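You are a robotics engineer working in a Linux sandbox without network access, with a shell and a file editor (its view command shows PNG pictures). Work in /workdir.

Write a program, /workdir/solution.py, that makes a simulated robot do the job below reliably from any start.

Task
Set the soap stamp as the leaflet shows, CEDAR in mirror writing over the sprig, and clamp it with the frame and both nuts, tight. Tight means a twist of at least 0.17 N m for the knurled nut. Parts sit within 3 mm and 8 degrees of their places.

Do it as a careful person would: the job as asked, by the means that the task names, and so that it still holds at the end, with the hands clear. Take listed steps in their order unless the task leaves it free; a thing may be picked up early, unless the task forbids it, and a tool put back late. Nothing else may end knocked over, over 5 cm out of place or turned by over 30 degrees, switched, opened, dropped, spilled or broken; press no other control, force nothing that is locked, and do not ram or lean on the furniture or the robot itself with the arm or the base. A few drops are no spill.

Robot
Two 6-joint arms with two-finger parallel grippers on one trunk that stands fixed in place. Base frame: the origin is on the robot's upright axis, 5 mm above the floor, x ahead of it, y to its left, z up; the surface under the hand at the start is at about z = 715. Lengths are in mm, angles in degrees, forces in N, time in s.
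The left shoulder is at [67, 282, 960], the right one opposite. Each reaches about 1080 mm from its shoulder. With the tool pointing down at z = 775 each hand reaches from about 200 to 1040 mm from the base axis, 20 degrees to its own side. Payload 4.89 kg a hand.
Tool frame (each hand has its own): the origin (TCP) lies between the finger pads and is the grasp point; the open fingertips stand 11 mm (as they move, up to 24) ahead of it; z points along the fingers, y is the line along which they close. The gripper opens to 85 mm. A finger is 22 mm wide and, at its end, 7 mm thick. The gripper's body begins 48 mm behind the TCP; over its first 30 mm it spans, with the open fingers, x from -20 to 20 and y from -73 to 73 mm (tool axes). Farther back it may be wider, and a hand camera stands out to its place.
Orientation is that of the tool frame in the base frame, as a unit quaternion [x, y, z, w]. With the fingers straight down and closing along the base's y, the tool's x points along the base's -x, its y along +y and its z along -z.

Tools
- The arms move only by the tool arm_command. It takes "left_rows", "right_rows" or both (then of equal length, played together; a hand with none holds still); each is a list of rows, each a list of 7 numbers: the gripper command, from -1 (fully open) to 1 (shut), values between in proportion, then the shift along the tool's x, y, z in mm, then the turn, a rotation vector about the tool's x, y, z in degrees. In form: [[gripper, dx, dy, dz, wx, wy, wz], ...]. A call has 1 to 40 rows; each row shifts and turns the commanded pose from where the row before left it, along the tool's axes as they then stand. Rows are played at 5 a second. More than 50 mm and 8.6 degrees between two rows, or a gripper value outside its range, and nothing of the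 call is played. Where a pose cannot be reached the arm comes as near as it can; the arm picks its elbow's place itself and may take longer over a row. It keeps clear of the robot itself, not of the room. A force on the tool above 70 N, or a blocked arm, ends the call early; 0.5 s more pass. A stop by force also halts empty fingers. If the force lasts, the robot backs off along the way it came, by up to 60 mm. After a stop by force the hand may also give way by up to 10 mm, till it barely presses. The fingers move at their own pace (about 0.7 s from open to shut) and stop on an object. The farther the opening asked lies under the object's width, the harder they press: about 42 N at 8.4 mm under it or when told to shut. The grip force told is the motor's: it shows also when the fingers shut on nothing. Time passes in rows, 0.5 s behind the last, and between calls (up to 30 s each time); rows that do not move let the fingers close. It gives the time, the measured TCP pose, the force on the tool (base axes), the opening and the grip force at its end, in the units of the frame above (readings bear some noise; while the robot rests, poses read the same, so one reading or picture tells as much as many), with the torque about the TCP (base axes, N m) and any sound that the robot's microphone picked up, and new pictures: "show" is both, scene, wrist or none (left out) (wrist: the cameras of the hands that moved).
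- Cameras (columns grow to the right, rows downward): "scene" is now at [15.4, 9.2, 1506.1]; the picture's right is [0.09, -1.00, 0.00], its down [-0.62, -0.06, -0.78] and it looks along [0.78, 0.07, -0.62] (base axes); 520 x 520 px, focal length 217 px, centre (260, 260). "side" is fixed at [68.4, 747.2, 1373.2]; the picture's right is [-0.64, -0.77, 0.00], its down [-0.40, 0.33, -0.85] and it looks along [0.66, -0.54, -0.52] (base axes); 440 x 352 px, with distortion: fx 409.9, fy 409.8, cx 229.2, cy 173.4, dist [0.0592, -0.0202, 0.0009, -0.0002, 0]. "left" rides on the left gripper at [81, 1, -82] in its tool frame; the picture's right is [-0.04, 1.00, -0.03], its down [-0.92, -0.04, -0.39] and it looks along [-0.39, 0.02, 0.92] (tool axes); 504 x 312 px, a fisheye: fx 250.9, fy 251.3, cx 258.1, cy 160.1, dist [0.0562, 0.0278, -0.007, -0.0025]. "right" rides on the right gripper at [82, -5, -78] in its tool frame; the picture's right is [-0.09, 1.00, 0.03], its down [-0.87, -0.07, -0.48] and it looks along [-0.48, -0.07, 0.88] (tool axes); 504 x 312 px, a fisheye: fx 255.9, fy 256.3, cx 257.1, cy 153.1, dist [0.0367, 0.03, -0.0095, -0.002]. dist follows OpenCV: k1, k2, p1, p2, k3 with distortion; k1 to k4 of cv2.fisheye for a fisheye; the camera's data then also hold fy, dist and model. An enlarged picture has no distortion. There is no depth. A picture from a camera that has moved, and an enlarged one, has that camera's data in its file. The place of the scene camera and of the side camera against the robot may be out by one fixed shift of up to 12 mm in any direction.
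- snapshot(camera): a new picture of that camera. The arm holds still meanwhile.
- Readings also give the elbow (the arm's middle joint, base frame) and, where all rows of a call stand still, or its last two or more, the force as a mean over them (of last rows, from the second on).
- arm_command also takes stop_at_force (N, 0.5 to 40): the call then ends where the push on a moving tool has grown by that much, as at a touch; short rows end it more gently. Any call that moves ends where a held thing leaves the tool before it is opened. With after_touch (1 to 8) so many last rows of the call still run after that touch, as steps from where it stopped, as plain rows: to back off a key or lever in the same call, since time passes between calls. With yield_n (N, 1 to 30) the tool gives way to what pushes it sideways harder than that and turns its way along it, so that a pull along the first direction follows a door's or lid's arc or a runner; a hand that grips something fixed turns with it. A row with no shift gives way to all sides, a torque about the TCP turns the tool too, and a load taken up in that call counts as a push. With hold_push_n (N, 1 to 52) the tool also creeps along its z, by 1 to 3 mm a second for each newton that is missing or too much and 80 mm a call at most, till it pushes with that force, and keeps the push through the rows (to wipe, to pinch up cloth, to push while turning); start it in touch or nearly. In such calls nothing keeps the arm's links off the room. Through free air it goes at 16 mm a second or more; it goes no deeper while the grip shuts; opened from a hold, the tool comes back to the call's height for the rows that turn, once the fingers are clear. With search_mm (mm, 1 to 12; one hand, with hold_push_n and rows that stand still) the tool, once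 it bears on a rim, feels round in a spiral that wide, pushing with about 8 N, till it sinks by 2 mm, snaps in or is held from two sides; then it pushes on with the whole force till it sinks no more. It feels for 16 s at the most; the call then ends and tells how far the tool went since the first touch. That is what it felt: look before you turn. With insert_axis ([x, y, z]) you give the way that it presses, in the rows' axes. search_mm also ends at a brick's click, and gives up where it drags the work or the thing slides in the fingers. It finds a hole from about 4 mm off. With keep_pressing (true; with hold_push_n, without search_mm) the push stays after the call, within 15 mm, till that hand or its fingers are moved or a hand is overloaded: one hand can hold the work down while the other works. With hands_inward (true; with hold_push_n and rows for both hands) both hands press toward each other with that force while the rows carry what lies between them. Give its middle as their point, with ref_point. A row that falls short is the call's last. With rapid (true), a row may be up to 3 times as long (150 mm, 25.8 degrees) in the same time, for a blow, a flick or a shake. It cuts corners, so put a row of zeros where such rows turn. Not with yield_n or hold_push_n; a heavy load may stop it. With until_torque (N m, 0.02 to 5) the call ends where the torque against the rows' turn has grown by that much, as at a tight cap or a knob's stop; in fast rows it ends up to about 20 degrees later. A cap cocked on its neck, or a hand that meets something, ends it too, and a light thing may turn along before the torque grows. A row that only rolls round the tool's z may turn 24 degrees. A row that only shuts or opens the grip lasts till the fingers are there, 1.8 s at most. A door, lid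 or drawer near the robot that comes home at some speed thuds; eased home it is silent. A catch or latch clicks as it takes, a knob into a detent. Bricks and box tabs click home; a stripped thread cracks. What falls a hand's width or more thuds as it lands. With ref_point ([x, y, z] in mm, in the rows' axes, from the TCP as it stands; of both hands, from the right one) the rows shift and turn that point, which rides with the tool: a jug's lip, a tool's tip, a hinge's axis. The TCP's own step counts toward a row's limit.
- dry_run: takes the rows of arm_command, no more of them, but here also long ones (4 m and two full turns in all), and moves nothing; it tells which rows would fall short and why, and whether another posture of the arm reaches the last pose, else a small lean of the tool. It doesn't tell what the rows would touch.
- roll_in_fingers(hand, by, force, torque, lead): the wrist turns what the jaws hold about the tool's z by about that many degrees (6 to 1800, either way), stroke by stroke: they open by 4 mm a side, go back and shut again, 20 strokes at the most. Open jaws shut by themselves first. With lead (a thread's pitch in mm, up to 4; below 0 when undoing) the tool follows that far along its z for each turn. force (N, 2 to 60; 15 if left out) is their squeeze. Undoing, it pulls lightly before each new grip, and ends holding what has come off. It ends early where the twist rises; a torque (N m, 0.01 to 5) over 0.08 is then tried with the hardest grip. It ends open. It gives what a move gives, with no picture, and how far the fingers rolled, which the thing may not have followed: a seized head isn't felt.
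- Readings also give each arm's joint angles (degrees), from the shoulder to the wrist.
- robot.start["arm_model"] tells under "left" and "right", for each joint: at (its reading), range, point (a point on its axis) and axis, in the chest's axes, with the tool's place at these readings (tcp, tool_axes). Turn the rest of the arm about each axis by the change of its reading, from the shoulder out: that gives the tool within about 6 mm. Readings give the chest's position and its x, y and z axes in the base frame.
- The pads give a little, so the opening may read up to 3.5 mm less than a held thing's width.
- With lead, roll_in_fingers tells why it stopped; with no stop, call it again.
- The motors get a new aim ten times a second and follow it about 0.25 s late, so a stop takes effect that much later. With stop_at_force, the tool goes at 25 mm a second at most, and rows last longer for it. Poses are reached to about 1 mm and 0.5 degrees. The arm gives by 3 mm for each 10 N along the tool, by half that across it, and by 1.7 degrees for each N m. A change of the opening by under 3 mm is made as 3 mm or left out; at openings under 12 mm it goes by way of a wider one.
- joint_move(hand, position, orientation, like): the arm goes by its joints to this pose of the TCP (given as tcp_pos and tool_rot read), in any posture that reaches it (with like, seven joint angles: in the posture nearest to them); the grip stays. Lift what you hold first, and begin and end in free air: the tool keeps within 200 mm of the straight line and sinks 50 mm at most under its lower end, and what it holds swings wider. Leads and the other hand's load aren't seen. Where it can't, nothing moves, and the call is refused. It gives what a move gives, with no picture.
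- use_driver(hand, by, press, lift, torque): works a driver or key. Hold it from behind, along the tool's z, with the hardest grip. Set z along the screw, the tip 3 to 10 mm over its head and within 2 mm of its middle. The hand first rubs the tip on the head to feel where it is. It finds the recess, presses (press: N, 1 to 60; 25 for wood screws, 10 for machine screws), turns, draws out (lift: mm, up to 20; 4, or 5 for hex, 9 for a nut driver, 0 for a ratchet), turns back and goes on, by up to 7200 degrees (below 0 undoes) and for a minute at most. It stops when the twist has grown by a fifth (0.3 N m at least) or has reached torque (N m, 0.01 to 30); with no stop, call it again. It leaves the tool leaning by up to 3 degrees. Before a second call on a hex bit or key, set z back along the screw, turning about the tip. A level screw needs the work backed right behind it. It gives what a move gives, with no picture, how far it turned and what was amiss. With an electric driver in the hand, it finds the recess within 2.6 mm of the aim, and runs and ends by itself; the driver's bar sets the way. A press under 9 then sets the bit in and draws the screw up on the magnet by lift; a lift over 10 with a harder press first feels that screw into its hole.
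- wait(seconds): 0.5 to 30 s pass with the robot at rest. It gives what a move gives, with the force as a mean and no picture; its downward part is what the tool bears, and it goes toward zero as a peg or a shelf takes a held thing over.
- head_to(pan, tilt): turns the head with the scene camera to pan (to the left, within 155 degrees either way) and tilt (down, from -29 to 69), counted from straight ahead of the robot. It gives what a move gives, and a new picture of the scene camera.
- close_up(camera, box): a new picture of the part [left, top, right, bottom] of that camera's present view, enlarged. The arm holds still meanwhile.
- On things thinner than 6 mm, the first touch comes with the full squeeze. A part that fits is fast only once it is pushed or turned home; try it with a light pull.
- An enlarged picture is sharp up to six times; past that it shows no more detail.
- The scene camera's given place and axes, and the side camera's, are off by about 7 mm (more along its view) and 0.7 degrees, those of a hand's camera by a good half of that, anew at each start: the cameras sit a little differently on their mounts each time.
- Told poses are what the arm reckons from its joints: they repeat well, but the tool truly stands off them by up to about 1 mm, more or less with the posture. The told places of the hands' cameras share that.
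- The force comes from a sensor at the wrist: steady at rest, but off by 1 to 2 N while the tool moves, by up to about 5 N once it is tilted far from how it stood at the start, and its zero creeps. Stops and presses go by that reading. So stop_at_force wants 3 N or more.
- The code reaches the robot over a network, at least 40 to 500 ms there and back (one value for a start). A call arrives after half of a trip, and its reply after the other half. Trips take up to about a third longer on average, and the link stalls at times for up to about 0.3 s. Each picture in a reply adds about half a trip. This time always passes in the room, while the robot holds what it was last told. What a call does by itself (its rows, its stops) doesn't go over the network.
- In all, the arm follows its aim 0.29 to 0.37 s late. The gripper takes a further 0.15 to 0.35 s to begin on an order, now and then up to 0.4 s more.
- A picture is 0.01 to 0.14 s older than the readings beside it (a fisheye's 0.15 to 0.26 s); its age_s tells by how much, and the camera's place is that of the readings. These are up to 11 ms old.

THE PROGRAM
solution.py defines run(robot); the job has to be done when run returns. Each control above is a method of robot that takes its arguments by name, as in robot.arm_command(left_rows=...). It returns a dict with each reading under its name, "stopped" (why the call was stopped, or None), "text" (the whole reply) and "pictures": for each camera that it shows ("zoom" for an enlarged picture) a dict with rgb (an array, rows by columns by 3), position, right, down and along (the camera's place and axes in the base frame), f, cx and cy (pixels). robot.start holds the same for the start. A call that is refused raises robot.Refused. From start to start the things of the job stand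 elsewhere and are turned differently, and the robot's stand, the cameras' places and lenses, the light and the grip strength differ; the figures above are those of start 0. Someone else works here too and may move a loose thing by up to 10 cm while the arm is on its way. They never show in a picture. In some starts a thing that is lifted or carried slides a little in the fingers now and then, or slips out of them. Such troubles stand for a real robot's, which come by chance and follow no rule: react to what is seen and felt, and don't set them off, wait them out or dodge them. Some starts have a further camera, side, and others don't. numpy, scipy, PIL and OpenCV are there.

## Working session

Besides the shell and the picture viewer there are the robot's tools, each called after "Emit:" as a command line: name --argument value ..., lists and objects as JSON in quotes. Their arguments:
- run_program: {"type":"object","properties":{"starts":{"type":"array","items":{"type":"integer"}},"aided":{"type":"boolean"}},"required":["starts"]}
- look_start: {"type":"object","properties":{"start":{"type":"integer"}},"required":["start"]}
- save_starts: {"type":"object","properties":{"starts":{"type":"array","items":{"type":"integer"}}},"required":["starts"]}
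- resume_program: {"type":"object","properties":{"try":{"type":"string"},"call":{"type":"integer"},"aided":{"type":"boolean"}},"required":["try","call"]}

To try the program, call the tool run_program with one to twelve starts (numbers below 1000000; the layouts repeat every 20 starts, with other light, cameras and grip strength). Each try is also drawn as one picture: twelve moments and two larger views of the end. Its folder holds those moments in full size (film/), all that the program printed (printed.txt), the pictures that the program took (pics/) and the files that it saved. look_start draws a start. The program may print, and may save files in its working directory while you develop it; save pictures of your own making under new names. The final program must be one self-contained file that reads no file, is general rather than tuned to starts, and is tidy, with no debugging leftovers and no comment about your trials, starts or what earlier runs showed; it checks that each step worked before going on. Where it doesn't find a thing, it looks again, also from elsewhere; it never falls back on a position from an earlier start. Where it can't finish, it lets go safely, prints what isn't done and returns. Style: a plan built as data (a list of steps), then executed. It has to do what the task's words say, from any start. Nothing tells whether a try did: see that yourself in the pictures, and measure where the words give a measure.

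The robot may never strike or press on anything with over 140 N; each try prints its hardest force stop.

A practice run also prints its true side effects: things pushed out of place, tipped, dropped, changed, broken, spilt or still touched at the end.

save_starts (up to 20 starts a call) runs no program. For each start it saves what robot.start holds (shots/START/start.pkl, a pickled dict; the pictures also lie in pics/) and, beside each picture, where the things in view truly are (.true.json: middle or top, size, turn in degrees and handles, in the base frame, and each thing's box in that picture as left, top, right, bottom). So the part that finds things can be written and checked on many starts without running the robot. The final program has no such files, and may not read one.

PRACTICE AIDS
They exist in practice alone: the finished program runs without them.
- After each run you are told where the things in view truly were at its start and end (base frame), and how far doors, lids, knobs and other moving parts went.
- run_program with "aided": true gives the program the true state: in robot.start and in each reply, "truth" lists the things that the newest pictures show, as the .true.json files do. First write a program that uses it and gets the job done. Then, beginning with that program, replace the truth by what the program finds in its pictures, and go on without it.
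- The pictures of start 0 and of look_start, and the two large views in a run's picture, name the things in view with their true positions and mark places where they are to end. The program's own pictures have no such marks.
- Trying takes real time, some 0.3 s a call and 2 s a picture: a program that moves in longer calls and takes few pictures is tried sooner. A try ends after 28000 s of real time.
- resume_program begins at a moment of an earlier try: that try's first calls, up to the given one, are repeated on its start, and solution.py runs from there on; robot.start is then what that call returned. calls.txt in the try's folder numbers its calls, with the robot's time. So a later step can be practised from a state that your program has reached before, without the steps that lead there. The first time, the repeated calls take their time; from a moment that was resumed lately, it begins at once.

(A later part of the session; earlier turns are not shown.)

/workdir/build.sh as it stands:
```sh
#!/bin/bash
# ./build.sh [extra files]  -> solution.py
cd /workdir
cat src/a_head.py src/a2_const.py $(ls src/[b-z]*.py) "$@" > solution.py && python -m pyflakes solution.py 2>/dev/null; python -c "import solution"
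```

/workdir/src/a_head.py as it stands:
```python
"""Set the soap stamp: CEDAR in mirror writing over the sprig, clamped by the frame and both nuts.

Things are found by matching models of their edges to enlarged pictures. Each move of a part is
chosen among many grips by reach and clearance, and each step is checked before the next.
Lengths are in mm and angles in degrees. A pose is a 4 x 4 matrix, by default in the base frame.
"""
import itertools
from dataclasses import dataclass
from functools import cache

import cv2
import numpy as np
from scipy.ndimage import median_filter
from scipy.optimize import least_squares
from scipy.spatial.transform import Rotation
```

```bash
cd /workdir && cat src/h_job.py; cat dev/trace.py dev/resume.py dev/x.py
```

```text
# ---------------------------------------------------------------- handling

def straddle(bench, part, move):
    """Brings the open fingers round a part, after a last look that it still lies there."""
    arm = move.arm
    bench.travel(arm, arm.within_reach(backed(part.at @ move.grip.tool, 40)))
    view = arm.close_up(part.points, 10)
    cover = arm.fingers() + solid_of(bench.things(without=part)).near(part.place, 100)
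    part.at, share = fit(part.shape, part.at, [view], 2, (1, 1, 0.03, 0.03, 0.03, 0.5), cover)
    if share < 0.58:
        raise Mishap(f"the {part.shape.kind} is no longer where it was")
    tool = part.at @ move.grip.tool
    arm.set_fingers(move.opening)
    for distance, stride in ((22, 4), (0, 2)):
        if arm.follow([backed(tool, distance)], stride, stop_at_force=6):
            break
    if length(difference(arm.tool, tool)[:3]) > 3:
        bench.misses.append(tool)
        raise Mishap(f"the fingers did not get round the {part.shape.kind}")


def take(bench, part, move):
    """Grips a loose part and lifts it."""
    arm, grip = move.arm, move.grip
    straddle(bench, part, move)
    arm.set_fingers(grip.width - 10)
    if not -4.5 < arm.gap - grip.width < 2:
        bench.misses.append(arm.tool)
        raise Mishap(f"the fingers did not shut squarely on the {part.shape.kind}")
    bench.loose.remove(part)
    miss = difference(arm.tool, part.at @ grip.tool)[:3] * [1, 0, 1]
    arm.load = Thing(part.shape, shift(*miss) @ inverse(grip.tool), part.name)
    arm.follow([arm.within_reach(backed(arm.tool, 25))], stride=5, pause=0)
    check_hold(move)


def check_hold(move):
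    if move.arm.gap < move.grip.width - 5:
        move.arm.lose_load()


def let_go(arm):
    """Opens the fingers a little and draws the hand back."""
    arm.load = None
    arm.set_fingers(max(arm.opening, arm.gap + RELEASE * (arm.gap > arm.opening + 2)))
    arm.follow([arm.within_reach(backed(arm.tool, 30))], stride=6)


def sight_load(bench, arm):
    """Measures how the part lies in the fingers, with both hands' cameras and against the holder."""
    other, part, fingers = bench.other(arm), arm.load.moved(arm.tool), arm.fingers()
    between, cover = (part.place + bench.holder.place) / 2, fingers + part.solid

    def insight(bearing):
        eye = other.camera_at(other.viewpoint(between, heading(between - other.base) + bearing, 55, 330))[:3, 3]
        rays = unit(np.array([eye, arm.camera_at(arm.tool)[:3, 3]]) - part.place)
        return np.mean(~cover.hides(part.points, eye)) * length(np.cross(*rays))

    bearing = max(np.array([-15, 5, 25, 45]) * np.sign(arm.base[1]), key=insight)
    side = bench.look(other, between, 110, bearing, 55, 330, alone=False)
    own = arm.close_up(np.vstack([part.points, bench.holder.points]), 12)
    views = [side, own] if len(part.shape.visible(part.at, side, fingers)) > 18 else [own]
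    for view in views:
        bench.anchor(view, cover + solid_of(bench.stamp.values()))
    at, share = refit_held(arm.load.moved(arm.tool), bench.scale, views, arm.tool, arm.fingers())
    if share < 0.5:
        raise Mishap(f"the {part.shape.kind} is not seen in the fingers")
    arm.load.at = inverse(arm.tool) @ at


def free_spot(bench, without=None):
    """The emptiest place on the table in front of the board, where both arms reach well."""
    spots = apply(bench.table, [[x, -220, 0] for x in range(-160, 161, 20)])
    loose = solid_of(part for part in bench.loose if part is not without)
    return spots[np.argmax(np.minimum(loose.distance(spots), 150) - np.abs(spots[:, 1]) / 20)]


def stages(part):
    """Sets of attitudes in which a part may be put down for a new grip, the most useful set first."""
    def turned(*tips):
        return turns([(tip, 360) for tip in tips], 20)

    as_it_is = turned(pose(part.at[:3, :3]))
    if part.shape.kind in ("nut", "frame"):
        return [turned(turn(), turn(x=180)), as_it_is]
    lying = turned(turn(y=90), turn(y=-90), turn(x=98), turn(x=-98))
    facing_the_robot = [attitude for attitude in lying if attitude[0, 2] < -0.7]
    return [turned(turn()), facing_the_robot, lying, as_it_is]


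def resting(shape, spot, attitudes):
    """The poses in which a shape rests on a spot in these attitudes."""
    return [shift(*spot - UP * apply(attitude, shape.points)[:, 2].min()) @ attitude for attitude in attitudes]


def put_down(bench, arm, tool):
    """Carries the held part over a place, lowers it till it touches and lets go."""
    bench.travel(arm, shift(z=18) @ tool)
    arm.follow([shift(z=-16) @ tool], stride=1, stop_at_force=4)
    let_go(arm)


def drag_clear(bench, part):
    """Draws a part into the open with the fingertips. Gives the place where it should be then."""
    arm, tool, pull = choose_drag(bench, part)
    bench.travel(arm, arm.within_reach(shift(z=30) @ tool))
    arm.set_fingers(0)
    bench.loose.remove(part)
    if not arm.follow([shift(z=10) @ tool, shift(z=-8) @ tool], stride=1, stop_at_force=4):
        raise Mishap(f"the {part.shape.kind} is not felt where it is seen")
    pressed = shift(z=-2) @ arm.tool
    arm.follow([pressed, shift(*pull) @ pressed], stride=2, stop_at_force=22)
    arm.follow([arm.within_reach(shift(z=30) @ arm.tool)], stride=6)
    return part.place + pull


def restage(bench, part):
    """Puts a part down where both hands get at it well, the right way up if that can be done in one go."""
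    kind, spot = part.shape.kind, free_spot(bench, part)
    moves = (choose_move(bench, part, resting(part.shape, spot + 0.8 * skew * UP, attitudes), LEANS, skew)
             for skew in SKEWS for attitudes in stages(part))
    if move := next(filter(None, moves), None):
        take(bench, part, move)
        put_down(bench, move.arm, move.goal @ move.grip.tool)
    place = move.goal[:3, 3] if move else drag_clear(bench, part)
    if not bench.inspect(place, [kind]):
        raise Mishap(f"the {kind} is not where it was put")


def find(bench, seat):
    """A loose part for the seat, or else a block that may turn out to be it once it stands up."""
    for by_hand in (False, True):
        bench.take_stock(by_hand)
        likely = [part for part in bench.loose if part.shape is bench.shape_of(seat) and part.name in (seat.name, None)]
        if likely:
            return min(likely, key=lambda part: (part.name is None, length(part.place - bench.holder.place)))
    raise Mishap(f"the {seat.name} is not found")


def fetch(bench, seat, leans):
    """Takes the seat's part in a grip that serves to set it, regripping by way of the table if need be."""
    for regrips in range(7):
        part = find(bench, seat)
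        move = part.name and choose_move(bench, part, equivalents(part.shape, bench.pose_of(seat)), leans)
        if move and (regrips or move.grip.merit > 0.4):
            take(bench, part, move)
            return move
        restage(bench, part)
    raise Mishap(f"no grip serves to set the {seat.name}")


def lower_in(bench, move, hover, gates, end, offset=0.0, push=9):
    """Lowers the held part from one height over its goal to another, so far off along the holder's x.

    It goes slowly through the gates, the heights at which it enters something.
    """
    arm, along = move.arm, bench.holder.at[:3, 0]

    def tool(height, aside=(0, 0)):
        return shift(*offset * along + [*aside, height]) @ move.goal @ inverse(arm.load.at)

    legs = [leg for gate in gates for leg in ((gate + 2.5, 4), (gate - 2, 1.2))] + [(end, 1.4)]
    bench.travel(arm, arm.within_reach(tool(hover)))
    for aside in ((0, 0), (0, 0), (0.9, 0), (-0.9, 0), (0, 0.9), (0, -0.9)):
        check_hold(move)
        sight_load(bench, arm)
        if room(arm, tool(0), (move.grip.width,), bench.obstacles()) < -0.5 or arm.posture(tool(0))[1] < 0:
            raise Mishap("the part has slid too far in the fingers")
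        for height, stride in legs:
            if arm.follow([tool(height, aside)], stride, stop_at_force=push):
                break
        check_hold(move)
        if arm.tool[2, 3] - tool(0)[2, 3] < max(end, 0) + 2.2:
            return
        arm.follow([shift(z=tool(hover)[2, 3] - arm.tool[2, 3]) @ arm.tool], stride=5, pause=3)
    raise Mishap("the part does not go into its seat")


def leave_in(bench, arm, seat):
    """Lets go of the part and makes sure that it is in its seat."""
    let_go(arm)
    bench.stamp[seat] = Thing(bench.shape_of(seat), bench.pose_of(seat), seat.name)
    bench.check_stamp(arm)
    if seat not in bench.stamp:
        raise Mishap(f"the {seat.name} is not seen in its seat")


def set_letter(bench, seat):
    """Lowers a letter into the row with a gap, then slides it up to its left neighbour if others follow."""
    move = fetch(bench, seat, SETTING_LEANS)
    arm, last = move.arm, seat is ROW[-1]
    lower_in(bench, move, 42, (30, POCKET), 2.5, offset=1.1 if last else 3)
    if not last:
        arm.follow([shift(*-6 * bench.holder.at[:3, 0]) @ arm.aim], stride=0.5, stop_at_force=5)
    arm.follow([shift(z=-5) @ arm.aim], stride=0.8, stop_at_force=6)
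    leave_in(bench, arm, seat)


def set_sprig(bench, seat):
    move = fetch(bench, seat, SETTING_LEANS)
    lower_in(bench, move, 42, (POCKET,), -1.5)
    leave_in(bench, move.arm, seat)


def lay_frame(bench, seat):
    move = fetch(bench, seat, SETTING_LEANS)
    lower_in(bench, move, 36, (22,), -1.5, push=5.5)
    leave_in(bench, move.arm, seat)


def start_nut(bench, seat):
    """Gets the fingers round a nut on the seat's stud, setting one there unless it stands there already."""
    if seat in bench.stamp:
        nut = bench.stamp[seat]
        nut.at = shift(z=nut.place[2] - bench.pose_of(seat)[2, 3]) @ bench.pose_of(seat)
        move = choose_move(bench, nut, [nut.at], SCREWING_LEANS)
        if not move:
            raise Mishap("no grip gets at the nut on its stud")
        straddle(bench, nut, move)
    else:
        move = fetch(bench, seat, SCREWING_LEANS)
        rise = (STUD_TOP - POCKET) * bench.scale
        lower_in(bench, move, rise + 14, (rise,), rise - 3.7)
        move.arm.load = None
    return move


def screw_nut(bench, seat):
    """Starts a nut on its stud and turns it down, with the fingertips just clear of the frame, till it is tight."""
    move = start_nut(bench, seat)
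    arm, width = move.arm, move.grip.width
    tips = arm.spheres(arm.tool, width)[:, 2].min()
    deep = shift(z=bench.holder.place[2] + POCKET * bench.scale + 3 - tips) @ arm.tool
    arm.screw(360)
    for _ in range(8):
        arm.set_fingers(width + RELEASE)
        arm.follow([deep], stride=1.5, stop_at_force=5)
        if arm.screw(540):
            break
    else:
        raise Mishap("the nut does not tighten")
    leave_in(bench, arm, seat)
    if bench.stamp[seat].place[2] > bench.pose_of(seat)[2, 3] + 1.5:
        raise Mishap("the nut binds before it is down")


# ---------------------------------------------------------------- the plan

@dataclass(frozen=True)
class Step:
    title: str
    action: object
    seat: Seat = None


PLAN = [
    Step("measure the holder", lambda bench, _: bench.measure()),
    *(Step(f"set the letter {seat.name}", set_letter, seat) for seat in ROW),
    Step("set the sprig", set_sprig, SPRIG),
    Step("lay the frame on", lay_frame, FRAME),
    *(Step(f"screw the {side} nut tight", screw_nut, seat) for side, seat in NUTS.items()),
]


def pending(bench, finished):
    """The steps that are left. A filled seat speaks for itself, but not for a nut's tightness."""
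    def holds(step):
        felt = step in finished or step.action in (set_letter, set_sprig, lay_frame)
        return felt and (step.seat is None or step.seat in bench.stamp)

    return [step for step in PLAN if not holds(step)]


def free_hands(bench):
    """Puts down what a hand still holds and draws both hands back."""
    for arm in bench.arms:
        if arm.load and arm.gap > arm.opening + 3:
            arm.follow([arm.within_reach(shift(z=40) @ arm.tool)], stride=6)
            points = apply(arm.tool, arm.load.points)
            lowest = np.r_[points.mean(0)[:2], points[:, 2].min()]
            put_down(bench, arm, shift(*free_spot(bench) - lowest) @ arm.tool)
        elif arm.opening < FULL_OPENING:
            let_go(arm)


def recover(bench):
    """Frees the hands and forgets where the parts were, so that they are looked for afresh."""
    free_hands(bench)
    bench.loose = []
    if bench.shapes:
        bench.check_stamp(bench.nearest_arm(bench.holder.place))


def attempt(title, action, bench, *arguments):
    try:
        action(bench, *arguments)
    except (Mishap, bench.robot.Refused) as trouble:
        print(f"{title}: {trouble}")
        return False
    return True


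def run(robot):
    bench, finished, mishaps = Bench(robot), set(), 0
    while mishaps < PATIENCE and (steps := pending(bench, finished)):
        step = steps[0]
        if attempt(step.title, step.action, bench, step.seat):
            finished.add(step)
            print("done:", step.title)
        else:
            mishaps += 1
            if not any(attempt("recover", recover, bench) for _ in range(3)):
                break
    attempt("free the hands", free_hands, bench)
    attempt("park the hands", Bench.park, bench, *bench.arms)
    for step in pending(bench, finished):
        print("not done:", step.title)


# ======== development tracing (not part of the final program)
import pickle, sys, time, traceback
np.set_printoptions(suppress=True, precision=2, linewidth=200)
_F = {}; _LOG = open('trace.txt', 'w'); _PICS = []; _EV = []; _T0 = time.time(); _N = [0]; _B = []
def log(*a):
    print('%4d %4.0f' % (_N[0], time.time() - _T0), *a, file=_LOG, flush=True)
def _six(at):
    if _B and _B[0].holder is not None: return difference(_B[0].holder.at, at)
    return difference(np.eye(4), at)
_vi = View.__init__
def _vinit(self, picture, error):
    _vi(self, picture, error); self.n = len(_PICS)
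    _PICS.append(dict(picture, rgb=cv2.imencode('.png', picture['rgb'])[1], error=error, call=_N[0]))
View.__init__ = _vinit
def _event(who, shape, at, views, share, cover=NOTHING, start=None):
    _EV.append(dict(who=who, kind=shape.kind, edges=shape.edges, solid=(shape.solid.poses, shape.solid.halves), at=at, start=start, share=share,
                    views=[(v.n, v.camera.copy()) for v in views], cover=(cover.poses, cover.halves)))
    return 'ev%d' % (len(_EV) - 1)
_fit = fit
def fit(shape, at, views, reach, spreads=(10, 10, 10, 20, 20, 20), cover=NOTHING, axes=np.eye(4)):
    out = _fit(shape, at, views, reach, spreads, cover, axes)
    who = sys._getframe(1).f_code.co_name
    if who not in ('locate', '<listcomp>', '<genexpr>'):
        log('  fit', who, shape.kind, '%.2f' % out[1], 'moved', difference(at, out[0]), 'at', _six(out[0])[:3], _event(who, shape, out[0], views, out[1], cover, at))
    return out
_locate = locate
def locate(shapes, views, *a, **k):
    t, share = _locate(shapes, views, *a, **k)
    who = sys._getframe(1).f_code.co_name
    log('  locate', who, t.shape.kind, '%.2f' % share, _six(t.at), _event(who, t.shape, t.at, views, share, k.get('cover', NOTHING)))
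    return t, share
_cm = choose_move; _ST = []
def choose_move(b, p, *a):
    _ST.append(dict(call=_N[0], scale=b.scale, holder=b.holder.at, leaflet=b.leaflet.at, loose=[(t.shape.kind, t.at, t.name) for t in b.loose],
                    stamp=[(s.name, s.place, t.at) for s, t in b.stamp.items()]))
    return _cm(b, p, *a)
_rh = refit_held
def refit_held(part, scale, views, tool, fingers):
    out = _rh(part, scale, views, tool, fingers)
    log('  held', part.name, '%.2f' % out[1], len(views), 'moved', difference(part.at, out[0]), 'at', _six(out[0])[:3], _event('held', part.shape, out[0], views, out[1], fingers, part.at))
    return out
def _wrap(owner, name, after=None, before=None):
    get = (lambda: globals()[name]) if owner is None else (lambda: getattr(owner, name))
    try: f = get()
    except (KeyError, AttributeError): return
    def g(*a, **k):
        if before: log(name, before(*a, **k))
        t = time.time(); out = f(*a, **k)
        if after: log(' ', name, '->', after(out, *a), '(%.0fs)' % (time.time() - t))
        return out
    if owner is None: globals()[name] = g
    else: setattr(owner, name, g)
_wrap(Bench, '__init__', lambda o, b, *a: _B.append(b))
_wrap(None, 'calibrate', lambda o, *a: (difference(np.eye(4), o[0]), o[1][:3, 3], round(heading(o[1][:3, 0]), 2), round(o[2], 4)))
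_wrap(Bench, 'feel_holder', lambda o, *a: o)
_wrap(Bench, 'inspect', lambda o, *a: o and (o.shape.kind, o.name, round(tilt(o.at))), lambda b, spot, kinds: (_six(shift(*spot))[:3], kinds))
_wrap(Bench, 'overviews', None, lambda b, h: h)
_wrap(None, 'choose_move', lambda m, b, p, *a: m and (p.name, m.arm.side, 'grip', difference(DOWN, m.grip.tool), 'merit %.2f open +%.0f' % (m.grip.merit, m.opening - m.grip.width),
      'pick', m.arm.posture(p.at @ m.grip.tool)[0].round(), round(m.arm.posture(p.at @ m.grip.tool)[1]), 'put', m.arm.posture(m.goal @ m.grip.tool)[0].round(), round(m.arm.posture(m.goal @ m.grip.tool)[1])))
for _n in ('take', 'restage', 'lower_in', 'let_go', 'recover'): _wrap(None, _n, None, lambda *a, **k: '')
_sm = sign_match; _SM = []
def sign_match(name, *a):
    out = _sm(name, *a); _SM.append((round(out[0], 2), name)); return out
def _signs():
    out = sorted(_SM)[::-1][:2]; _SM.clear(); return ' '.join('%s%.2f' % (n[0], m) for m, n in out)
_wrap(Bench, 'check_stamp', lambda o, b, *a: [(s.name, difference(b.pose_of(s), p.at)[:3].round(1).tolist()) for s, p in b.stamp.items()][-3:])
_wrap(None, 'read_sign', lambda o, *a: (o.name, _signs()))
PATIENCE = 9
_follow = Arm.follow
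def _f(self, path, *a, **k):
    out = _follow(self, path, *a, **k)
    who = sys._getframe(1).f_code.co_name
    err = _six(self.tool)[:3] - _six(path[-1])[:3] if len(path) else np.zeros(3)
    if who != 'travel' or out or length(err) > 2.5:
        log('    move', who, self.side[0], 'at', _six(self.tool @ (self.load.at if self.load else np.eye(4)))[:3], 'err', err, 'F', _F[self.side], 'gap %.1f' % self.gap, (out or '')[8:].replace('the force on the tool changed by as much', 'FORCE')[:90])
    return out
Arm.follow = _f
class _Robot:
    def __init__(self, r): self._r = r
    def __getattr__(self, n):
        f = getattr(self._r, n)
        if n in ('start', 'Refused'): return f
        def g(**k):
            _N[0] += 1
            out = f(**k)
            for s in ('left', 'right'): _F[s] = np.array(out.get(s + '_wrist_force', _F.get(s)))
            if n == 'roll_in_fingers': log('    roll', k['by'], out['stopped'], out.get('fingers rolled'), out[k['hand'] + '_tcp_pos'], out[k['hand'] + '_moment'])
            for line in out['text'].splitlines():
                if not line.startswith(('left_', 'right_', 'chest', 'head pan', 'time_s', 'stopped', 'fingers rolled', 'strokes')) and 'joints allow' not in line and n in ('arm_command', 'roll_in_fingers'): log('    NOTE', line[:150])
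            return out
        return g
_print = print
def print(*a, **k):
    if 'file' in k or a[0] != 'done:': _print(*a, **k)
    if 'file' not in k: log('PRINT', *a)
_run = run
def run(robot):
    try: _run(_Robot(robot))
    except Exception: print(traceback.format_exc()[-900:])
    finally:
        pickle.dump(dict(pics=_PICS, events=_EV, states=_ST), open('trace.pkl', 'wb'))
        _print('calls', _N[0], 'pictures', len(_PICS), 'cpu %.0f' % time.process_time())

import json
_MODEL = json.loads('{"left": {"at": [-1.09, 15.36, 0.01, 89.75, 105.16, 89.98, -1.13], "range": [[-170.0, 170.0], [-95.0, 112.0], [0.0, 0.0], [2.0, 164.0], [-66.0, 273.0], [-170.0, 170.0], [-175.0, 175.0]], "point": [[60.0, 420.0, 0.0], [62.6, 282.0, 0.0], [62.6, 282.0, 0.0], [172.7, 415.1, 409.8], [551.1, 422.4, 307.6], [553.5, 295.4, 307.6], [653.6, 297.3, 207.7]], "axis": [[0.0, 0.0, -1.0], [-0.0191, 0.9998, 0.0], [0.0, 0.0, 0.0], [-0.0191, 0.9998, 0.0], [0.0191, -0.9998, 0.0], [0.9998, 0.0191, 0.0008], [-0.0008, 0.0003, 1.0]], "slides": [false, false, false, false, false, false, false], "tcp": [653.7, 297.2, 65.6], "tool_axes": [[-1.0, 0.0006, -0.0008], [0.0006, 1.0, -0.0003], [0.0008, -0.0003, -1.0]]}, "right": {"at": [10.53, 2.31, 0.0, 101.62, 103.93, 89.99, 10.5], "range": [[-170.0, 170.0], [-95.0, 112.0], [0.0, 0.0], [2.0, 164.0], [-66.0, 273.0], [-170.0, 170.0], [-175.0, 175.0]], "point": [[60.0, -420.0, 0.0], [34.8, -284.3, 0.0], [34.8, -284.3, 0.0], [75.6, -410.0, 424.7], [449.7, -340.5, 330.3], [426.5, -215.6, 330.3], [524.8, -197.3, 230.2]], "axis": [[0.0, 0.0, 1.0], [-0.1827, 0.9832, 0.0], [0.0, 0.0, 0.0], [-0.1827, 0.9832, 0.0], [0.1827, -0.9832, 0.0], [-0.9832, -0.1827, 0.0001], [-0.0002, 0.0001, -1.0]], "slides": [false, false, false, false, false, false, false], "tcp": [524.7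, -197.3, 88.2], "tool_axes": [[-1.0, -0.0005, 0.0002], [-0.0005, 1.0, 0.0001], [-0.0002, 0.0001, -1.0]]}}')
_run2 = run
_measure = Bench.measure
def _m(b):
    _measure(b); b.check_stamp(b.nearest_arm(b.holder.place))
Bench.measure = _m
class _Resumed:
    def __init__(self, r):
        self._r = r
        self.start = dict(r.arm_command(left_rows=[[-1, 0, 0, 0, 0, 0, 0]] * 5, right_rows=[[-1, 0, 0, 0, 0, 0, 0]] * 5), arm_model=_MODEL)
        self.start['pictures'] = {c: r.snapshot(camera=c)['pictures'][c] for c in ('left', 'right', 'scene')}
    def __getattr__(self, n): return getattr(self._r, n)
def run(robot): _run2(_Resumed(robot))

def _drag(b, seat):
    for spot in ([4,-52,-14],):
        p = b.inspect(apply(b.holder.at, spot), ['letter'])
        for i in range(2):
            a = _six(p.at); place = drag_clear(b, p); p = b.inspect(place, ['letter']); print(a, _six(shift(*place))[:3], _six(p.at))
PLAN[1:] = [Step('drag', _drag)]
PATIENCE = 1
```

```bash
cd /workdir && ./build.sh dev/trace.py && wc -l solution.py
```

```text
1700 solution.py
```

Emit:
run_program --starts '[112,114,115,116,101,102,103,118,119,100,109,107]'

```text
start 112: the program ran to its end; ended at 1858 s after 524 calls; force stops 0; side effects: none; picture: runs/014_start112/film.png
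truly, at the start (base frame, mm): letter block middle [849.0, 229.0, 749.0], turned 166.0 degrees; letter block middle [861.0, 125.0, 749.0], turned -115.0 degrees; letter block middle [886.0, 281.0, 749.0], turned -144.0 degrees; letter block middle [728.0, 351.0, 749.0], turned -32.0 degrees; letter block middle [890.0, 197.0, 749.0], turned -44.0 degrees; sprig block middle [708.0, -377.0, 737.0], turned 157.0 degrees; clamp frame middle [782.0, -223.0, 746.0], turned 147.0 degrees; knurled nut middle [655.0, -266.0, 738.0], turned 34.0 degrees; knurled nut middle [640.0, -324.0, 738.0], turned 169.0 degrees; type holder middle [789.0, 34.0, 752.0], turned -97.0 degrees; type board middle [789.0, 34.0, 733.0], turned -97.0 degrees
truly, at the end (base frame, mm): letter block middle [798.0, 7.0, 760.0], turned -97.0 degrees; letter block middle [800.0, 21.0, 760.0], turned -97.0 degrees; letter block middle [802.0, 33.0, 760.0], turned -97.0 degrees; letter block middle [803.0, 46.0, 760.0], turned -97.0 degrees; letter block middle [804.0, 58.0, 760.0], turned -97.0 degrees; sprig block middle [774.0, 36.0, 760.0], turned -97.0 degrees; clamp frame middle [789.0, 34.0, 757.0], turned -97.0 degrees; knurled nut middle [797.0, 103.0, 767.0], turned 98.0 degrees; knurled nut middle [781.0, -35.0, 767.0], turned -147.0 degrees
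set the letter E: the fingers did not get round the letter
set the letter E: the fingers did not get round the letter
screw the left nut tight: the nut slipped out of the fingers
calls 524 pictures 170 cpu 187

start 114: the program ran to its end; ended at 1478 s after 389 calls; force stops 0; side effects: none; picture: runs/014_start114/film.png
truly, at the start (base frame, mm): letter block middle [742.0, 136.0, 741.0], turned -173.0 degrees; letter block middle [729.0, 187.0, 741.0], turned 145.0 degrees; letter block middle [749.0, 253.0, 741.0], turned -101.0 degrees; letter block middle [593.0, 174.0, 729.0], turned 91.0 degrees; letter block middle [766.0, 285.0, 741.0], turned -100.0 degrees; sprig block middle [657.0, -495.0, 729.0], turned 157.0 degrees; clamp frame middle [811.0, -302.0, 741.0], turned 90.0 degrees; knurled nut middle [741.0, -345.0, 731.0], turned 56.0 degrees; knurled nut middle [544.0, -306.0, 719.0], turned 0.0 degrees; type holder middle [734.0, -73.0, 744.0], turned -87.0 degrees; type board middle [734.0, -73.0, 726.0], turned -87.0 degrees; teal t-shirt middle [991.0, -153.0, 746.0], its own corners (two of the hem, then the upper outer ends) [[1068.0, -139.0, 716.0], [1009.0, -160.0, 716.0], [963.0, -63.0, 715.0], [1059.0, -219.0, 715.0]], the middle of its top edge [910.0, -122.0, 720.0], 20% lying open; folded yellow t-shirt middle [1033.0, -410.0, 749.0]
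truly, at the end (base frame, mm): letter block middle [748.0, -97.0, 752.0], turned -87.0 degrees; letter block middle [747.0, -83.0, 752.0], turned -87.0 degrees; letter block middle [747.0, -71.0, 752.0], turned -87.0 degrees; letter block middle [746.0, -59.0, 752.0], turned -87.0 degrees; letter block middle [745.0, -46.0, 752.0], turned -87.0 degrees; sprig block middle [719.0, -73.0, 752.0], turned -87.0 degrees; clamp frame middle [734.0, -72.0, 749.0], turned -87.0 degrees; knurled nut middle [731.0, -4.0, 758.0], turned 164.0 degrees; knurled nut middle [738.0, -141.0, 758.0], turned 106.0 degrees
set the sprig: the sprig is no longer where it was
calls 389 pictures 114 cpu 139

start 115: the program ran to its end; ended at 1296 s after 346 calls; force stops 0; side effects: none; picture: runs/014_start115/film.png
truly, at the start (base frame, mm): letter block middle [849.0, 189.0, 740.0], turned 117.0 degrees; letter block middle [661.0, 41.0, 740.0], turned 12.0 degrees; letter block middle [850.0, 298.0, 740.0], turned 98.0 degrees; letter block middle [621.0, 206.0, 729.0], turned -9.0 degrees; letter block middle [848.0, 123.0, 740.0], turned 162.0 degrees; sprig block middle [757.0, -436.0, 737.0], turned -70.0 degrees; clamp frame middle [821.0, -273.0, 740.0], turned -88.0 degrees; knurled nut middle [708.0, -303.0, 731.0], turned -68.0 degrees; knurled nut middle [614.0, -393.0, 719.0], turned -81.0 degrees; stamp leaflet middle [998.0, 331.0, 847.0], turned -88.0 degrees; type holder middle [767.0, -41.0, 743.0], turned -88.0 degrees; type board middle [767.0, -41.0, 725.0], turned -88.0 degrees
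truly, at the end (base frame, mm): letter block middle [780.0, -64.0, 752.0], turned -89.0 degrees; letter block middle [779.0, -51.0, 752.0], turned -88.0 degrees; letter block middle [778.0, -39.0, 752.0], turned -88.0 degrees; letter block middle [778.0, -27.0, 752.0], turned -88.0 degrees; letter block middle [778.0, -14.0, 752.0], turned -88.0 degrees; sprig block middle [752.0, -41.0, 752.0], turned -89.0 degrees; clamp frame middle [766.0, -39.0, 749.0], turned 92.0 degrees; knurled nut middle [765.0, 27.0, 758.0], turned -87.0 degrees; knurled nut middle [768.0, -107.0, 758.0], turned -86.0 degrees
truly, parts that move: brown carton left bottom flap turns from 90 (shut) to 0 (open) degrees: 0 at the start, 0 to 0 on the way, 0 at the end; brown carton front bottom flap turns from 90 (shut) to 0 (open) degrees: 0 at the start, 0 to 0 on the way, 0 at the end
calls 346 pictures 95 cpu 115

start 116: the program ran to its end; ended at 1368 s after 378 calls; force stops 0; side effects: none; picture: runs/014_start116/film.png
truly, at the start (base frame, mm): letter block middle [820.0, 491.0, 741.0], turned -17.0 degrees; letter block middle [761.0, 286.0, 741.0], turned -65.0 degrees; letter block middle [900.0, 347.0, 741.0], turned -4.0 degrees; letter block middle [790.0, 424.0, 741.0], turned 137.0 degrees; letter block middle [874.0, 387.0, 741.0], turned 146.0 degrees; sprig block middle [776.0, -243.0, 741.0], turned 101.0 degrees; clamp frame middle [927.0, -128.0, 741.0], turned 127.0 degrees; knurled nut middle [913.0, -251.0, 730.0], turned -97.0 degrees; knurled nut middle [826.0, -258.0, 730.0], turned 118.0 degrees
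truly, at the end (base frame, mm): letter block middle [853.0, 88.0, 753.0], turned -84.0 degrees; letter block middle [852.0, 101.0, 753.0], turned -84.0 degrees; letter block middle [850.0, 114.0, 753.0], turned -84.0 degrees; letter block middle [849.0, 126.0, 753.0], turned -84.0 degrees; letter block middle [848.0, 139.0, 753.0], turned -84.0 degrees; sprig block middle [822.0, 110.0, 753.0], turned -84.0 degrees; clamp frame middle [838.0, 112.0, 750.0], turned -84.0 degrees; knurled nut middle [845.0, 41.0, 759.0], turned 90.0 degrees; knurled nut middle [831.0, 182.0, 759.0], turned -17.0 degrees
truly, parts that move: brown carton left bottom flap turns from 90 (shut) to 0 (open) degrees: 0 at the start, 0 to 0 on the way, 0 at the end; brown carton back top flap turns from 90 (shut) to 0 (open) degrees: 0 at the start, 0 to 0 on the way, 0 at the end; brown carton back wall turns from 90 (shut) to 0 (open) degrees: 178 at the start, 178 to 178 on the way, 178 at the end; brown carton back bottom flap turns from 90 (shut) to 0 (open) degrees: 0 at the start, 0 to 0 on the way, 0 at the end
calls 378 pictures 102 cpu 113

start 101: the program ran to its end; ended at 1662 s after 480 calls; force stops 0; side effects: none; picture: runs/014_start101/film.png
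truly, at the start (base frame, mm): letter block middle [966.0, 279.0, 749.0], turned 153.0 degrees; letter block middle [858.0, 407.0, 749.0], turned -36.0 degrees; letter block middle [923.0, 392.0, 749.0], turned -71.0 degrees; letter block middle [776.0, 285.0, 749.0], turned -104.0 degrees; letter block middle [946.0, 326.0, 740.0], turned 22.0 degrees; sprig block middle [776.0, -231.0, 744.0], turned -34.0 degrees; clamp frame middle [936.0, -197.0, 749.0], turned -44.0 degrees; knurled nut middle [869.0, -318.0, 739.0], turned 64.0 degrees; knurled nut middle [813.0, -270.0, 739.0], turned 168.0 degrees; type holder middle [881.0, 46.0, 752.0], turned -83.0 degrees; type board middle [881.0, 46.0, 734.0], turned -83.0 degrees
truly, at the end (base frame, mm): letter block middle [896.0, 22.0, 761.0], turned -83.0 degrees; letter block middle [895.0, 36.0, 761.0], turned -83.0 degrees; letter block middle [893.0, 48.0, 761.0], turned -83.0 degrees; letter block middle [892.0, 61.0, 761.0], turned -83.0 degrees; letter block middle [891.0, 74.0, 761.0], turned -83.0 degrees; sprig block middle [865.0, 44.0, 761.0], turned -83.0 degrees; clamp frame middle [880.0, 46.0, 758.0], turned 97.0 degrees; knurled nut middle [889.0, -25.0, 768.0], turned 10.0 degrees; knurled nut middle [872.0, 117.0, 768.0], turned -6.0 degrees
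truly, parts that move: brown carton left wall turns from 90 (shut) to 0 (open) degrees: 2 at the start, 2 to 2 on the way, 2 at the end; brown carton left bottom flap turns from 90 (shut) to 0 (open) degrees: 0 at the start, 0 to 0 on the way, 0 at the end; brown carton front bottom flap turns from 90 (shut) to 0 (open) degrees: 0 at the start, 0 to 0 on the way, 0 at the end; brown carton back bottom flap turns from 90 (shut) to 0 (open) degrees: 0 at the start, 0 to 0 on the way, 0 at the end
screw the left nut tight: the nut slipped out of the fingers
screw the right nut tight: the nut slipped out of the fingers
calls 480 pictures 134 cpu 149

start 102: the program ran to its end; ended at 1375 s after 388 calls; force stops 0; side effects: none; picture: runs/014_start102/film.png
truly, at the start (base frame, mm): letter block middle [917.0, 113.0, 740.0], turned -117.0 degrees; letter block middle [748.0, 118.0, 740.0], turned 58.0 degrees; letter block middle [919.0, 260.0, 740.0], turned 23.0 degrees; letter block middle [781.0, 211.0, 740.0], turned -141.0 degrees; letter block middle [940.0, 197.0, 740.0], turned 94.0 degrees; sprig block middle [773.0, -452.0, 740.0], turned 50.0 degrees; clamp frame middle [895.0, -354.0, 740.0], turned 86.0 degrees; knurled nut middle [685.0, -361.0, 718.0], turned 122.0 degrees; knurled nut middle [801.0, -362.0, 730.0], turned -28.0 degrees; type holder middle [857.0, -104.0, 743.0], turned -88.0 degrees; type board middle [857.0, -104.0, 725.0], turned -88.0 degrees
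truly, at the end (base frame, mm): letter block middle [871.0, -129.0, 752.0], turned -88.0 degrees; letter block middle [870.0, -115.0, 752.0], turned -88.0 degrees; letter block middle [870.0, -102.0, 752.0], turned -89.0 degrees; letter block middle [870.0, -89.0, 752.0], turned -89.0 degrees; letter block middle [869.0, -76.0, 752.0], turned -89.0 degrees; sprig block middle [841.0, -103.0, 752.0], turned -89.0 degrees; clamp frame middle [856.0, -103.0, 749.0], turned 91.0 degrees; knurled nut middle [859.0, -175.0, 759.0], turned -76.0 degrees; knurled nut middle [855.0, -32.0, 759.0], turned -129.0 degrees
truly, parts that move: brown carton back bottom flap turns from 90 (shut) to 0 (open) degrees: 0 at the start, 0 to 0 on the way, 0 at the end
calls 388 pictures 103 cpu 105

start 103: the program ran to its end; ended at 1365 s after 372 calls; force stops 0; side effects: none; picture: runs/014_start103/film.png
truly, at the start (base frame, mm): letter block middle [928.0, 227.0, 741.0], turned -45.0 degrees; letter block middle [822.0, 202.0, 741.0], turned -120.0 degrees; letter block middle [900.0, 387.0, 741.0], turned 40.0 degrees; letter block middle [840.0, 346.0, 741.0], turned 31.0 degrees; letter block middle [980.0, 241.0, 741.0], turned 168.0 degrees; sprig block middle [681.0, -348.0, 722.0], turned 126.0 degrees; clamp frame middle [909.0, -222.0, 741.0], turned 128.0 degrees; knurled nut middle [740.0, -193.0, 730.0], turned 172.0 degrees; knurled nut middle [812.0, -355.0, 730.0], turned 172.0 degrees
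truly, at the end (base frame, mm): letter block middle [870.0, -3.0, 752.0], turned -93.0 degrees; letter block middle [870.0, 11.0, 752.0], turned -93.0 degrees; letter block middle [872.0, 24.0, 752.0], turned -93.0 degrees; letter block middle [872.0, 37.0, 752.0], turned -93.0 degrees; letter block middle [872.0, 49.0, 752.0], turned -93.0 degrees; sprig block middle [843.0, 24.0, 752.0], turned -93.0 degrees; clamp frame middle [858.0, 23.0, 749.0], turned -93.0 degrees; knurled nut middle [862.0, 95.0, 759.0], turned -74.0 degrees; knurled nut middle [855.0, -48.0, 759.0], turned -92.0 degrees
calls 372 pictures 99 cpu 98

start 118: the program ran to its end; ended at 2585 s after 715 calls; force stops 0; side effects: none; picture: runs/014_start118/film.png
truly, at the start (base frame, mm): letter block middle [839.0, 280.0, 737.0], turned -33.0 degrees; letter block middle [900.0, 53.0, 726.0], turned 154.0 degrees; letter block middle [788.0, 104.0, 737.0], turned -113.0 degrees; letter block middle [768.0, 239.0, 737.0], turned 140.0 degrees; letter block middle [907.0, 203.0, 717.0], turned -165.0 degrees; sprig block middle [662.0, -335.0, 733.0], turned -8.0 degrees; clamp frame middle [847.0, -277.0, 737.0], turned 97.0 degrees; knurled nut middle [695.0, -453.0, 716.0], turned 57.0 degrees; knurled nut middle [782.0, -293.0, 727.0], turned 26.0 degrees; type holder middle [779.0, -42.0, 740.0], turned -87.0 degrees; type board middle [779.0, -42.0, 722.0], turned -87.0 degrees
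truly, at the end (base frame, mm): letter block middle [793.0, -66.0, 749.0], turned -87.0 degrees; letter block middle [792.0, -53.0, 749.0], turned -87.0 degrees; letter block middle [791.0, -41.0, 749.0], turned -87.0 degrees; letter block middle [791.0, -28.0, 749.0], turned -87.0 degrees; letter block middle [790.0, -16.0, 749.0], turned -87.0 degrees; sprig block middle [764.0, -43.0, 749.0], turned -87.0 degrees; clamp frame middle [779.0, -41.0, 746.0], turned -87.0 degrees; knurled nut middle [782.0, -110.0, 755.0], turned -71.0 degrees; knurled nut middle [776.0, 26.0, 755.0], turned 154.0 degrees
truly, parts that move: brown carton back bottom flap turns from 90 (shut) to 0 (open) degrees: 0 at the start, 0 to 0 on the way, 0 at the end
set the letter R: the fingers did not get round the letter
set the letter R: the fingers did not get round the letter
set the letter C: the letter slipped out of the fingers
set the letter C: the letter slipped out of the fingers
set the letter C: the letter slipped out of the fingers
calls 715 pictures 241 cpu 256

start 119: the program ran to its end; ended at 2200 s after 639 calls; force stops 0; side effects: none; picture: runs/014_start119/film.png
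truly, at the start (base frame, mm): letter block middle [781.0, 188.0, 744.0], turned -4.0 degrees; letter block middle [861.0, 90.0, 728.0], turned 99.0 degrees; letter block middle [802.0, 124.0, 744.0], turned -79.0 degrees; letter block middle [548.0, 203.0, 724.0], turned -141.0 degrees; letter block middle [728.0, 329.0, 744.0], turned 89.0 degrees; sprig block middle [604.0, -365.0, 733.0], turned 152.0 degrees; clamp frame middle [785.0, -282.0, 744.0], turned -85.0 degrees; knurled nut middle [648.0, -257.0, 734.0], turned -110.0 degrees; knurled nut middle [700.0, -335.0, 734.0], turned -118.0 degrees; type holder middle [718.0, -50.0, 747.0], turned -85.0 degrees; type board middle [718.0, -50.0, 729.0], turned -85.0 degrees; stamp leaflet middle [928.0, 334.0, 850.0], turned -85.0 degrees
truly, at the end (base frame, mm): letter block middle [731.0, -73.0, 756.0], turned -85.0 degrees; letter block middle [730.0, -61.0, 756.0], turned -86.0 degrees; letter block middle [730.0, -48.0, 756.0], turned -86.0 degrees; letter block middle [728.0, -36.0, 756.0], turned -86.0 degrees; letter block middle [727.0, -24.0, 756.0], turned -86.0 degrees; sprig block middle [702.0, -51.0, 756.0], turned -85.0 degrees; clamp frame middle [717.0, -50.0, 753.0], turned -85.0 degrees; knurled nut middle [712.0, 18.0, 762.0], turned -160.0 degrees; knurled nut middle [723.0, -118.0, 762.0], turned 171.0 degrees
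set the letter A: the fingers do not get at the letter
calls 639 pictures 224 cpu 255

start 100: the program ran to its end; ended at 1401 s after 350 calls; force stops 0; side effects: none; picture: runs/014_start100/film.png
truly, at the start (base frame, mm): letter block middle [739.0, 313.0, 743.0], turned -144.0 degrees; letter block middle [631.0, 196.0, 743.0], turned -161.0 degrees; letter block middle [734.0, 469.0, 743.0], turned -46.0 degrees; letter block middle [623.0, 418.0, 743.0], turned 136.0 degrees; letter block middle [779.0, 285.0, 743.0], turned -27.0 degrees; sprig block middle [596.0, -144.0, 743.0], turned -85.0 degrees; clamp frame middle [753.0, -158.0, 743.0], turned 85.0 degrees; knurled nut middle [678.0, -178.0, 732.0], turned 179.0 degrees; knurled nut middle [662.0, -370.0, 721.0], turned 157.0 degrees; type holder middle [678.0, 82.0, 746.0], turned -86.0 degrees; stamp leaflet middle [894.0, 454.0, 848.0], turned -86.0 degrees; type board middle [678.0, 82.0, 727.0], turned -86.0 degrees
truly, at the end (base frame, mm): letter block middle [692.0, 58.0, 755.0], turned -86.0 degrees; letter block middle [691.0, 71.0, 755.0], turned -87.0 degrees; letter block middle [690.0, 83.0, 755.0], turned -87.0 degrees; letter block middle [690.0, 96.0, 755.0], turned -87.0 degrees; letter block middle [689.0, 109.0, 755.0], turned -87.0 degrees; sprig block middle [662.0, 81.0, 755.0], turned -86.0 degrees; clamp frame middle [677.0, 82.0, 752.0], turned -86.0 degrees; knurled nut middle [673.0, 153.0, 761.0], turned -124.0 degrees; knurled nut middle [682.0, 11.0, 761.0], turned -122.0 degrees
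calls 350 pictures 95 cpu 116

start 109: the program ran to its end; ended at 1447 s after 385 calls; force stops 0; side effects: none; picture: runs/014_start109/film.png
truly, at the start (base frame, mm): letter block middle [833.0, 364.0, 737.0], turned 64.0 degrees; letter block middle [744.0, 240.0, 737.0], turned 144.0 degrees; letter block middle [817.0, 129.0, 737.0], turned -114.0 degrees; letter block middle [735.0, 339.0, 737.0], turned 141.0 degrees; letter block middle [863.0, 203.0, 737.0], turned 38.0 degrees; sprig block middle [635.0, -423.0, 726.0], turned -16.0 degrees; clamp frame middle [752.0, -270.0, 737.0], turned -138.0 degrees; knurled nut middle [607.0, -312.0, 727.0], turned -90.0 degrees; knurled nut middle [527.0, -369.0, 716.0], turned 110.0 degrees; type holder middle [723.0, -11.0, 740.0], turned -97.0 degrees; type board middle [723.0, -11.0, 722.0], turned -97.0 degrees; stamp leaflet middle [1005.0, 331.0, 843.0], turned -95.0 degrees; teal t-shirt middle [962.0, -134.0, 743.0], its own corners (two of the hem, then the upper outer ends) [[1040.0, -133.0, 712.0], [979.0, -143.0, 712.0], [950.0, -40.0, 711.0], [1018.0, -210.0, 711.0]], the middle of its top edge [888.0, -89.0, 717.0], 20% lying open; cedar block middle [969.0, 49.0, 726.0], turned 78.0 degrees
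truly, at the end (base frame, mm): letter block middle [732.0, -36.0, 749.0], turned -97.0 degrees; letter block middle [733.0, -23.0, 749.0], turned -97.0 degrees; letter block middle [735.0, -11.0, 749.0], turned -97.0 degrees; letter block middle [737.0, 2.0, 749.0], turned -97.0 degrees; letter block middle [738.0, 14.0, 749.0], turned -97.0 degrees; sprig block middle [707.0, -8.0, 749.0], turned -97.0 degrees; clamp frame middle [722.0, -10.0, 746.0], turned -97.0 degrees; knurled nut middle [731.0, 59.0, 755.0], turned -49.0 degrees; knurled nut middle [714.0, -79.0, 755.0], turned 165.0 degrees
set the sprig: the sprig is no longer where it was
calls 385 pictures 114 cpu 109

start 107: the program ran to its end; ended at 1682 s after 468 calls; force stops 0; side effects: none; picture: runs/014_start107/film.png
truly, at the start (base frame, mm): letter block middle [948.0, 413.0, 740.0], turned 55.0 degrees; letter block middle [821.0, -3.0, 740.0], turned -131.0 degrees; letter block middle [890.0, 460.0, 740.0], turned 94.0 degrees; letter block middle [771.0, 377.0, 740.0], turned 33.0 degrees; letter block middle [924.0, 504.0, 740.0], turned 118.0 degrees; sprig block middle [774.0, -136.0, 735.0], turned 11.0 degrees; clamp frame middle [953.0, -105.0, 740.0], turned -85.0 degrees; knurled nut middle [923.0, -296.0, 719.0], turned -112.0 degrees; knurled nut middle [899.0, -167.0, 730.0], turned -179.0 degrees
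truly, at the end (base frame, mm): letter block middle [898.0, 103.0, 752.0], turned -85.0 degrees; letter block middle [897.0, 116.0, 752.0], turned -85.0 degrees; letter block middle [896.0, 128.0, 752.0], turned -85.0 degrees; letter block middle [894.0, 140.0, 752.0], turned -85.0 degrees; letter block middle [894.0, 153.0, 752.0], turned -85.0 degrees; sprig block middle [869.0, 125.0, 752.0], turned -85.0 degrees; clamp frame middle [883.0, 127.0, 749.0], turned 95.0 degrees; knurled nut middle [889.0, 59.0, 758.0], turned 96.0 degrees; knurled nut middle [877.0, 194.0, 758.0], turned 27.0 degrees
truly, parts that move: brown carton left bottom flap turns from 90 (shut) to 0 (open) degrees: 0 at the start, 0 to 0 on the way, 0 at the end; brown carton back top flap turns from 90 (shut) to 0 (open) degrees: 0 at the start, 0 to 0 on the way, 0 at the end; brown carton back wall turns from 90 (shut) to 0 (open) degrees: 178 at the start, 178 to 178 on the way, 178 at the end; brown carton back bottom flap turns from 90 (shut) to 0 (open) degrees: 0 at the start, 0 to 0 on the way, 0 at the end
set the sprig: the sprig slipped out of the fingers
calls 468 pictures 132 cpu 138
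```

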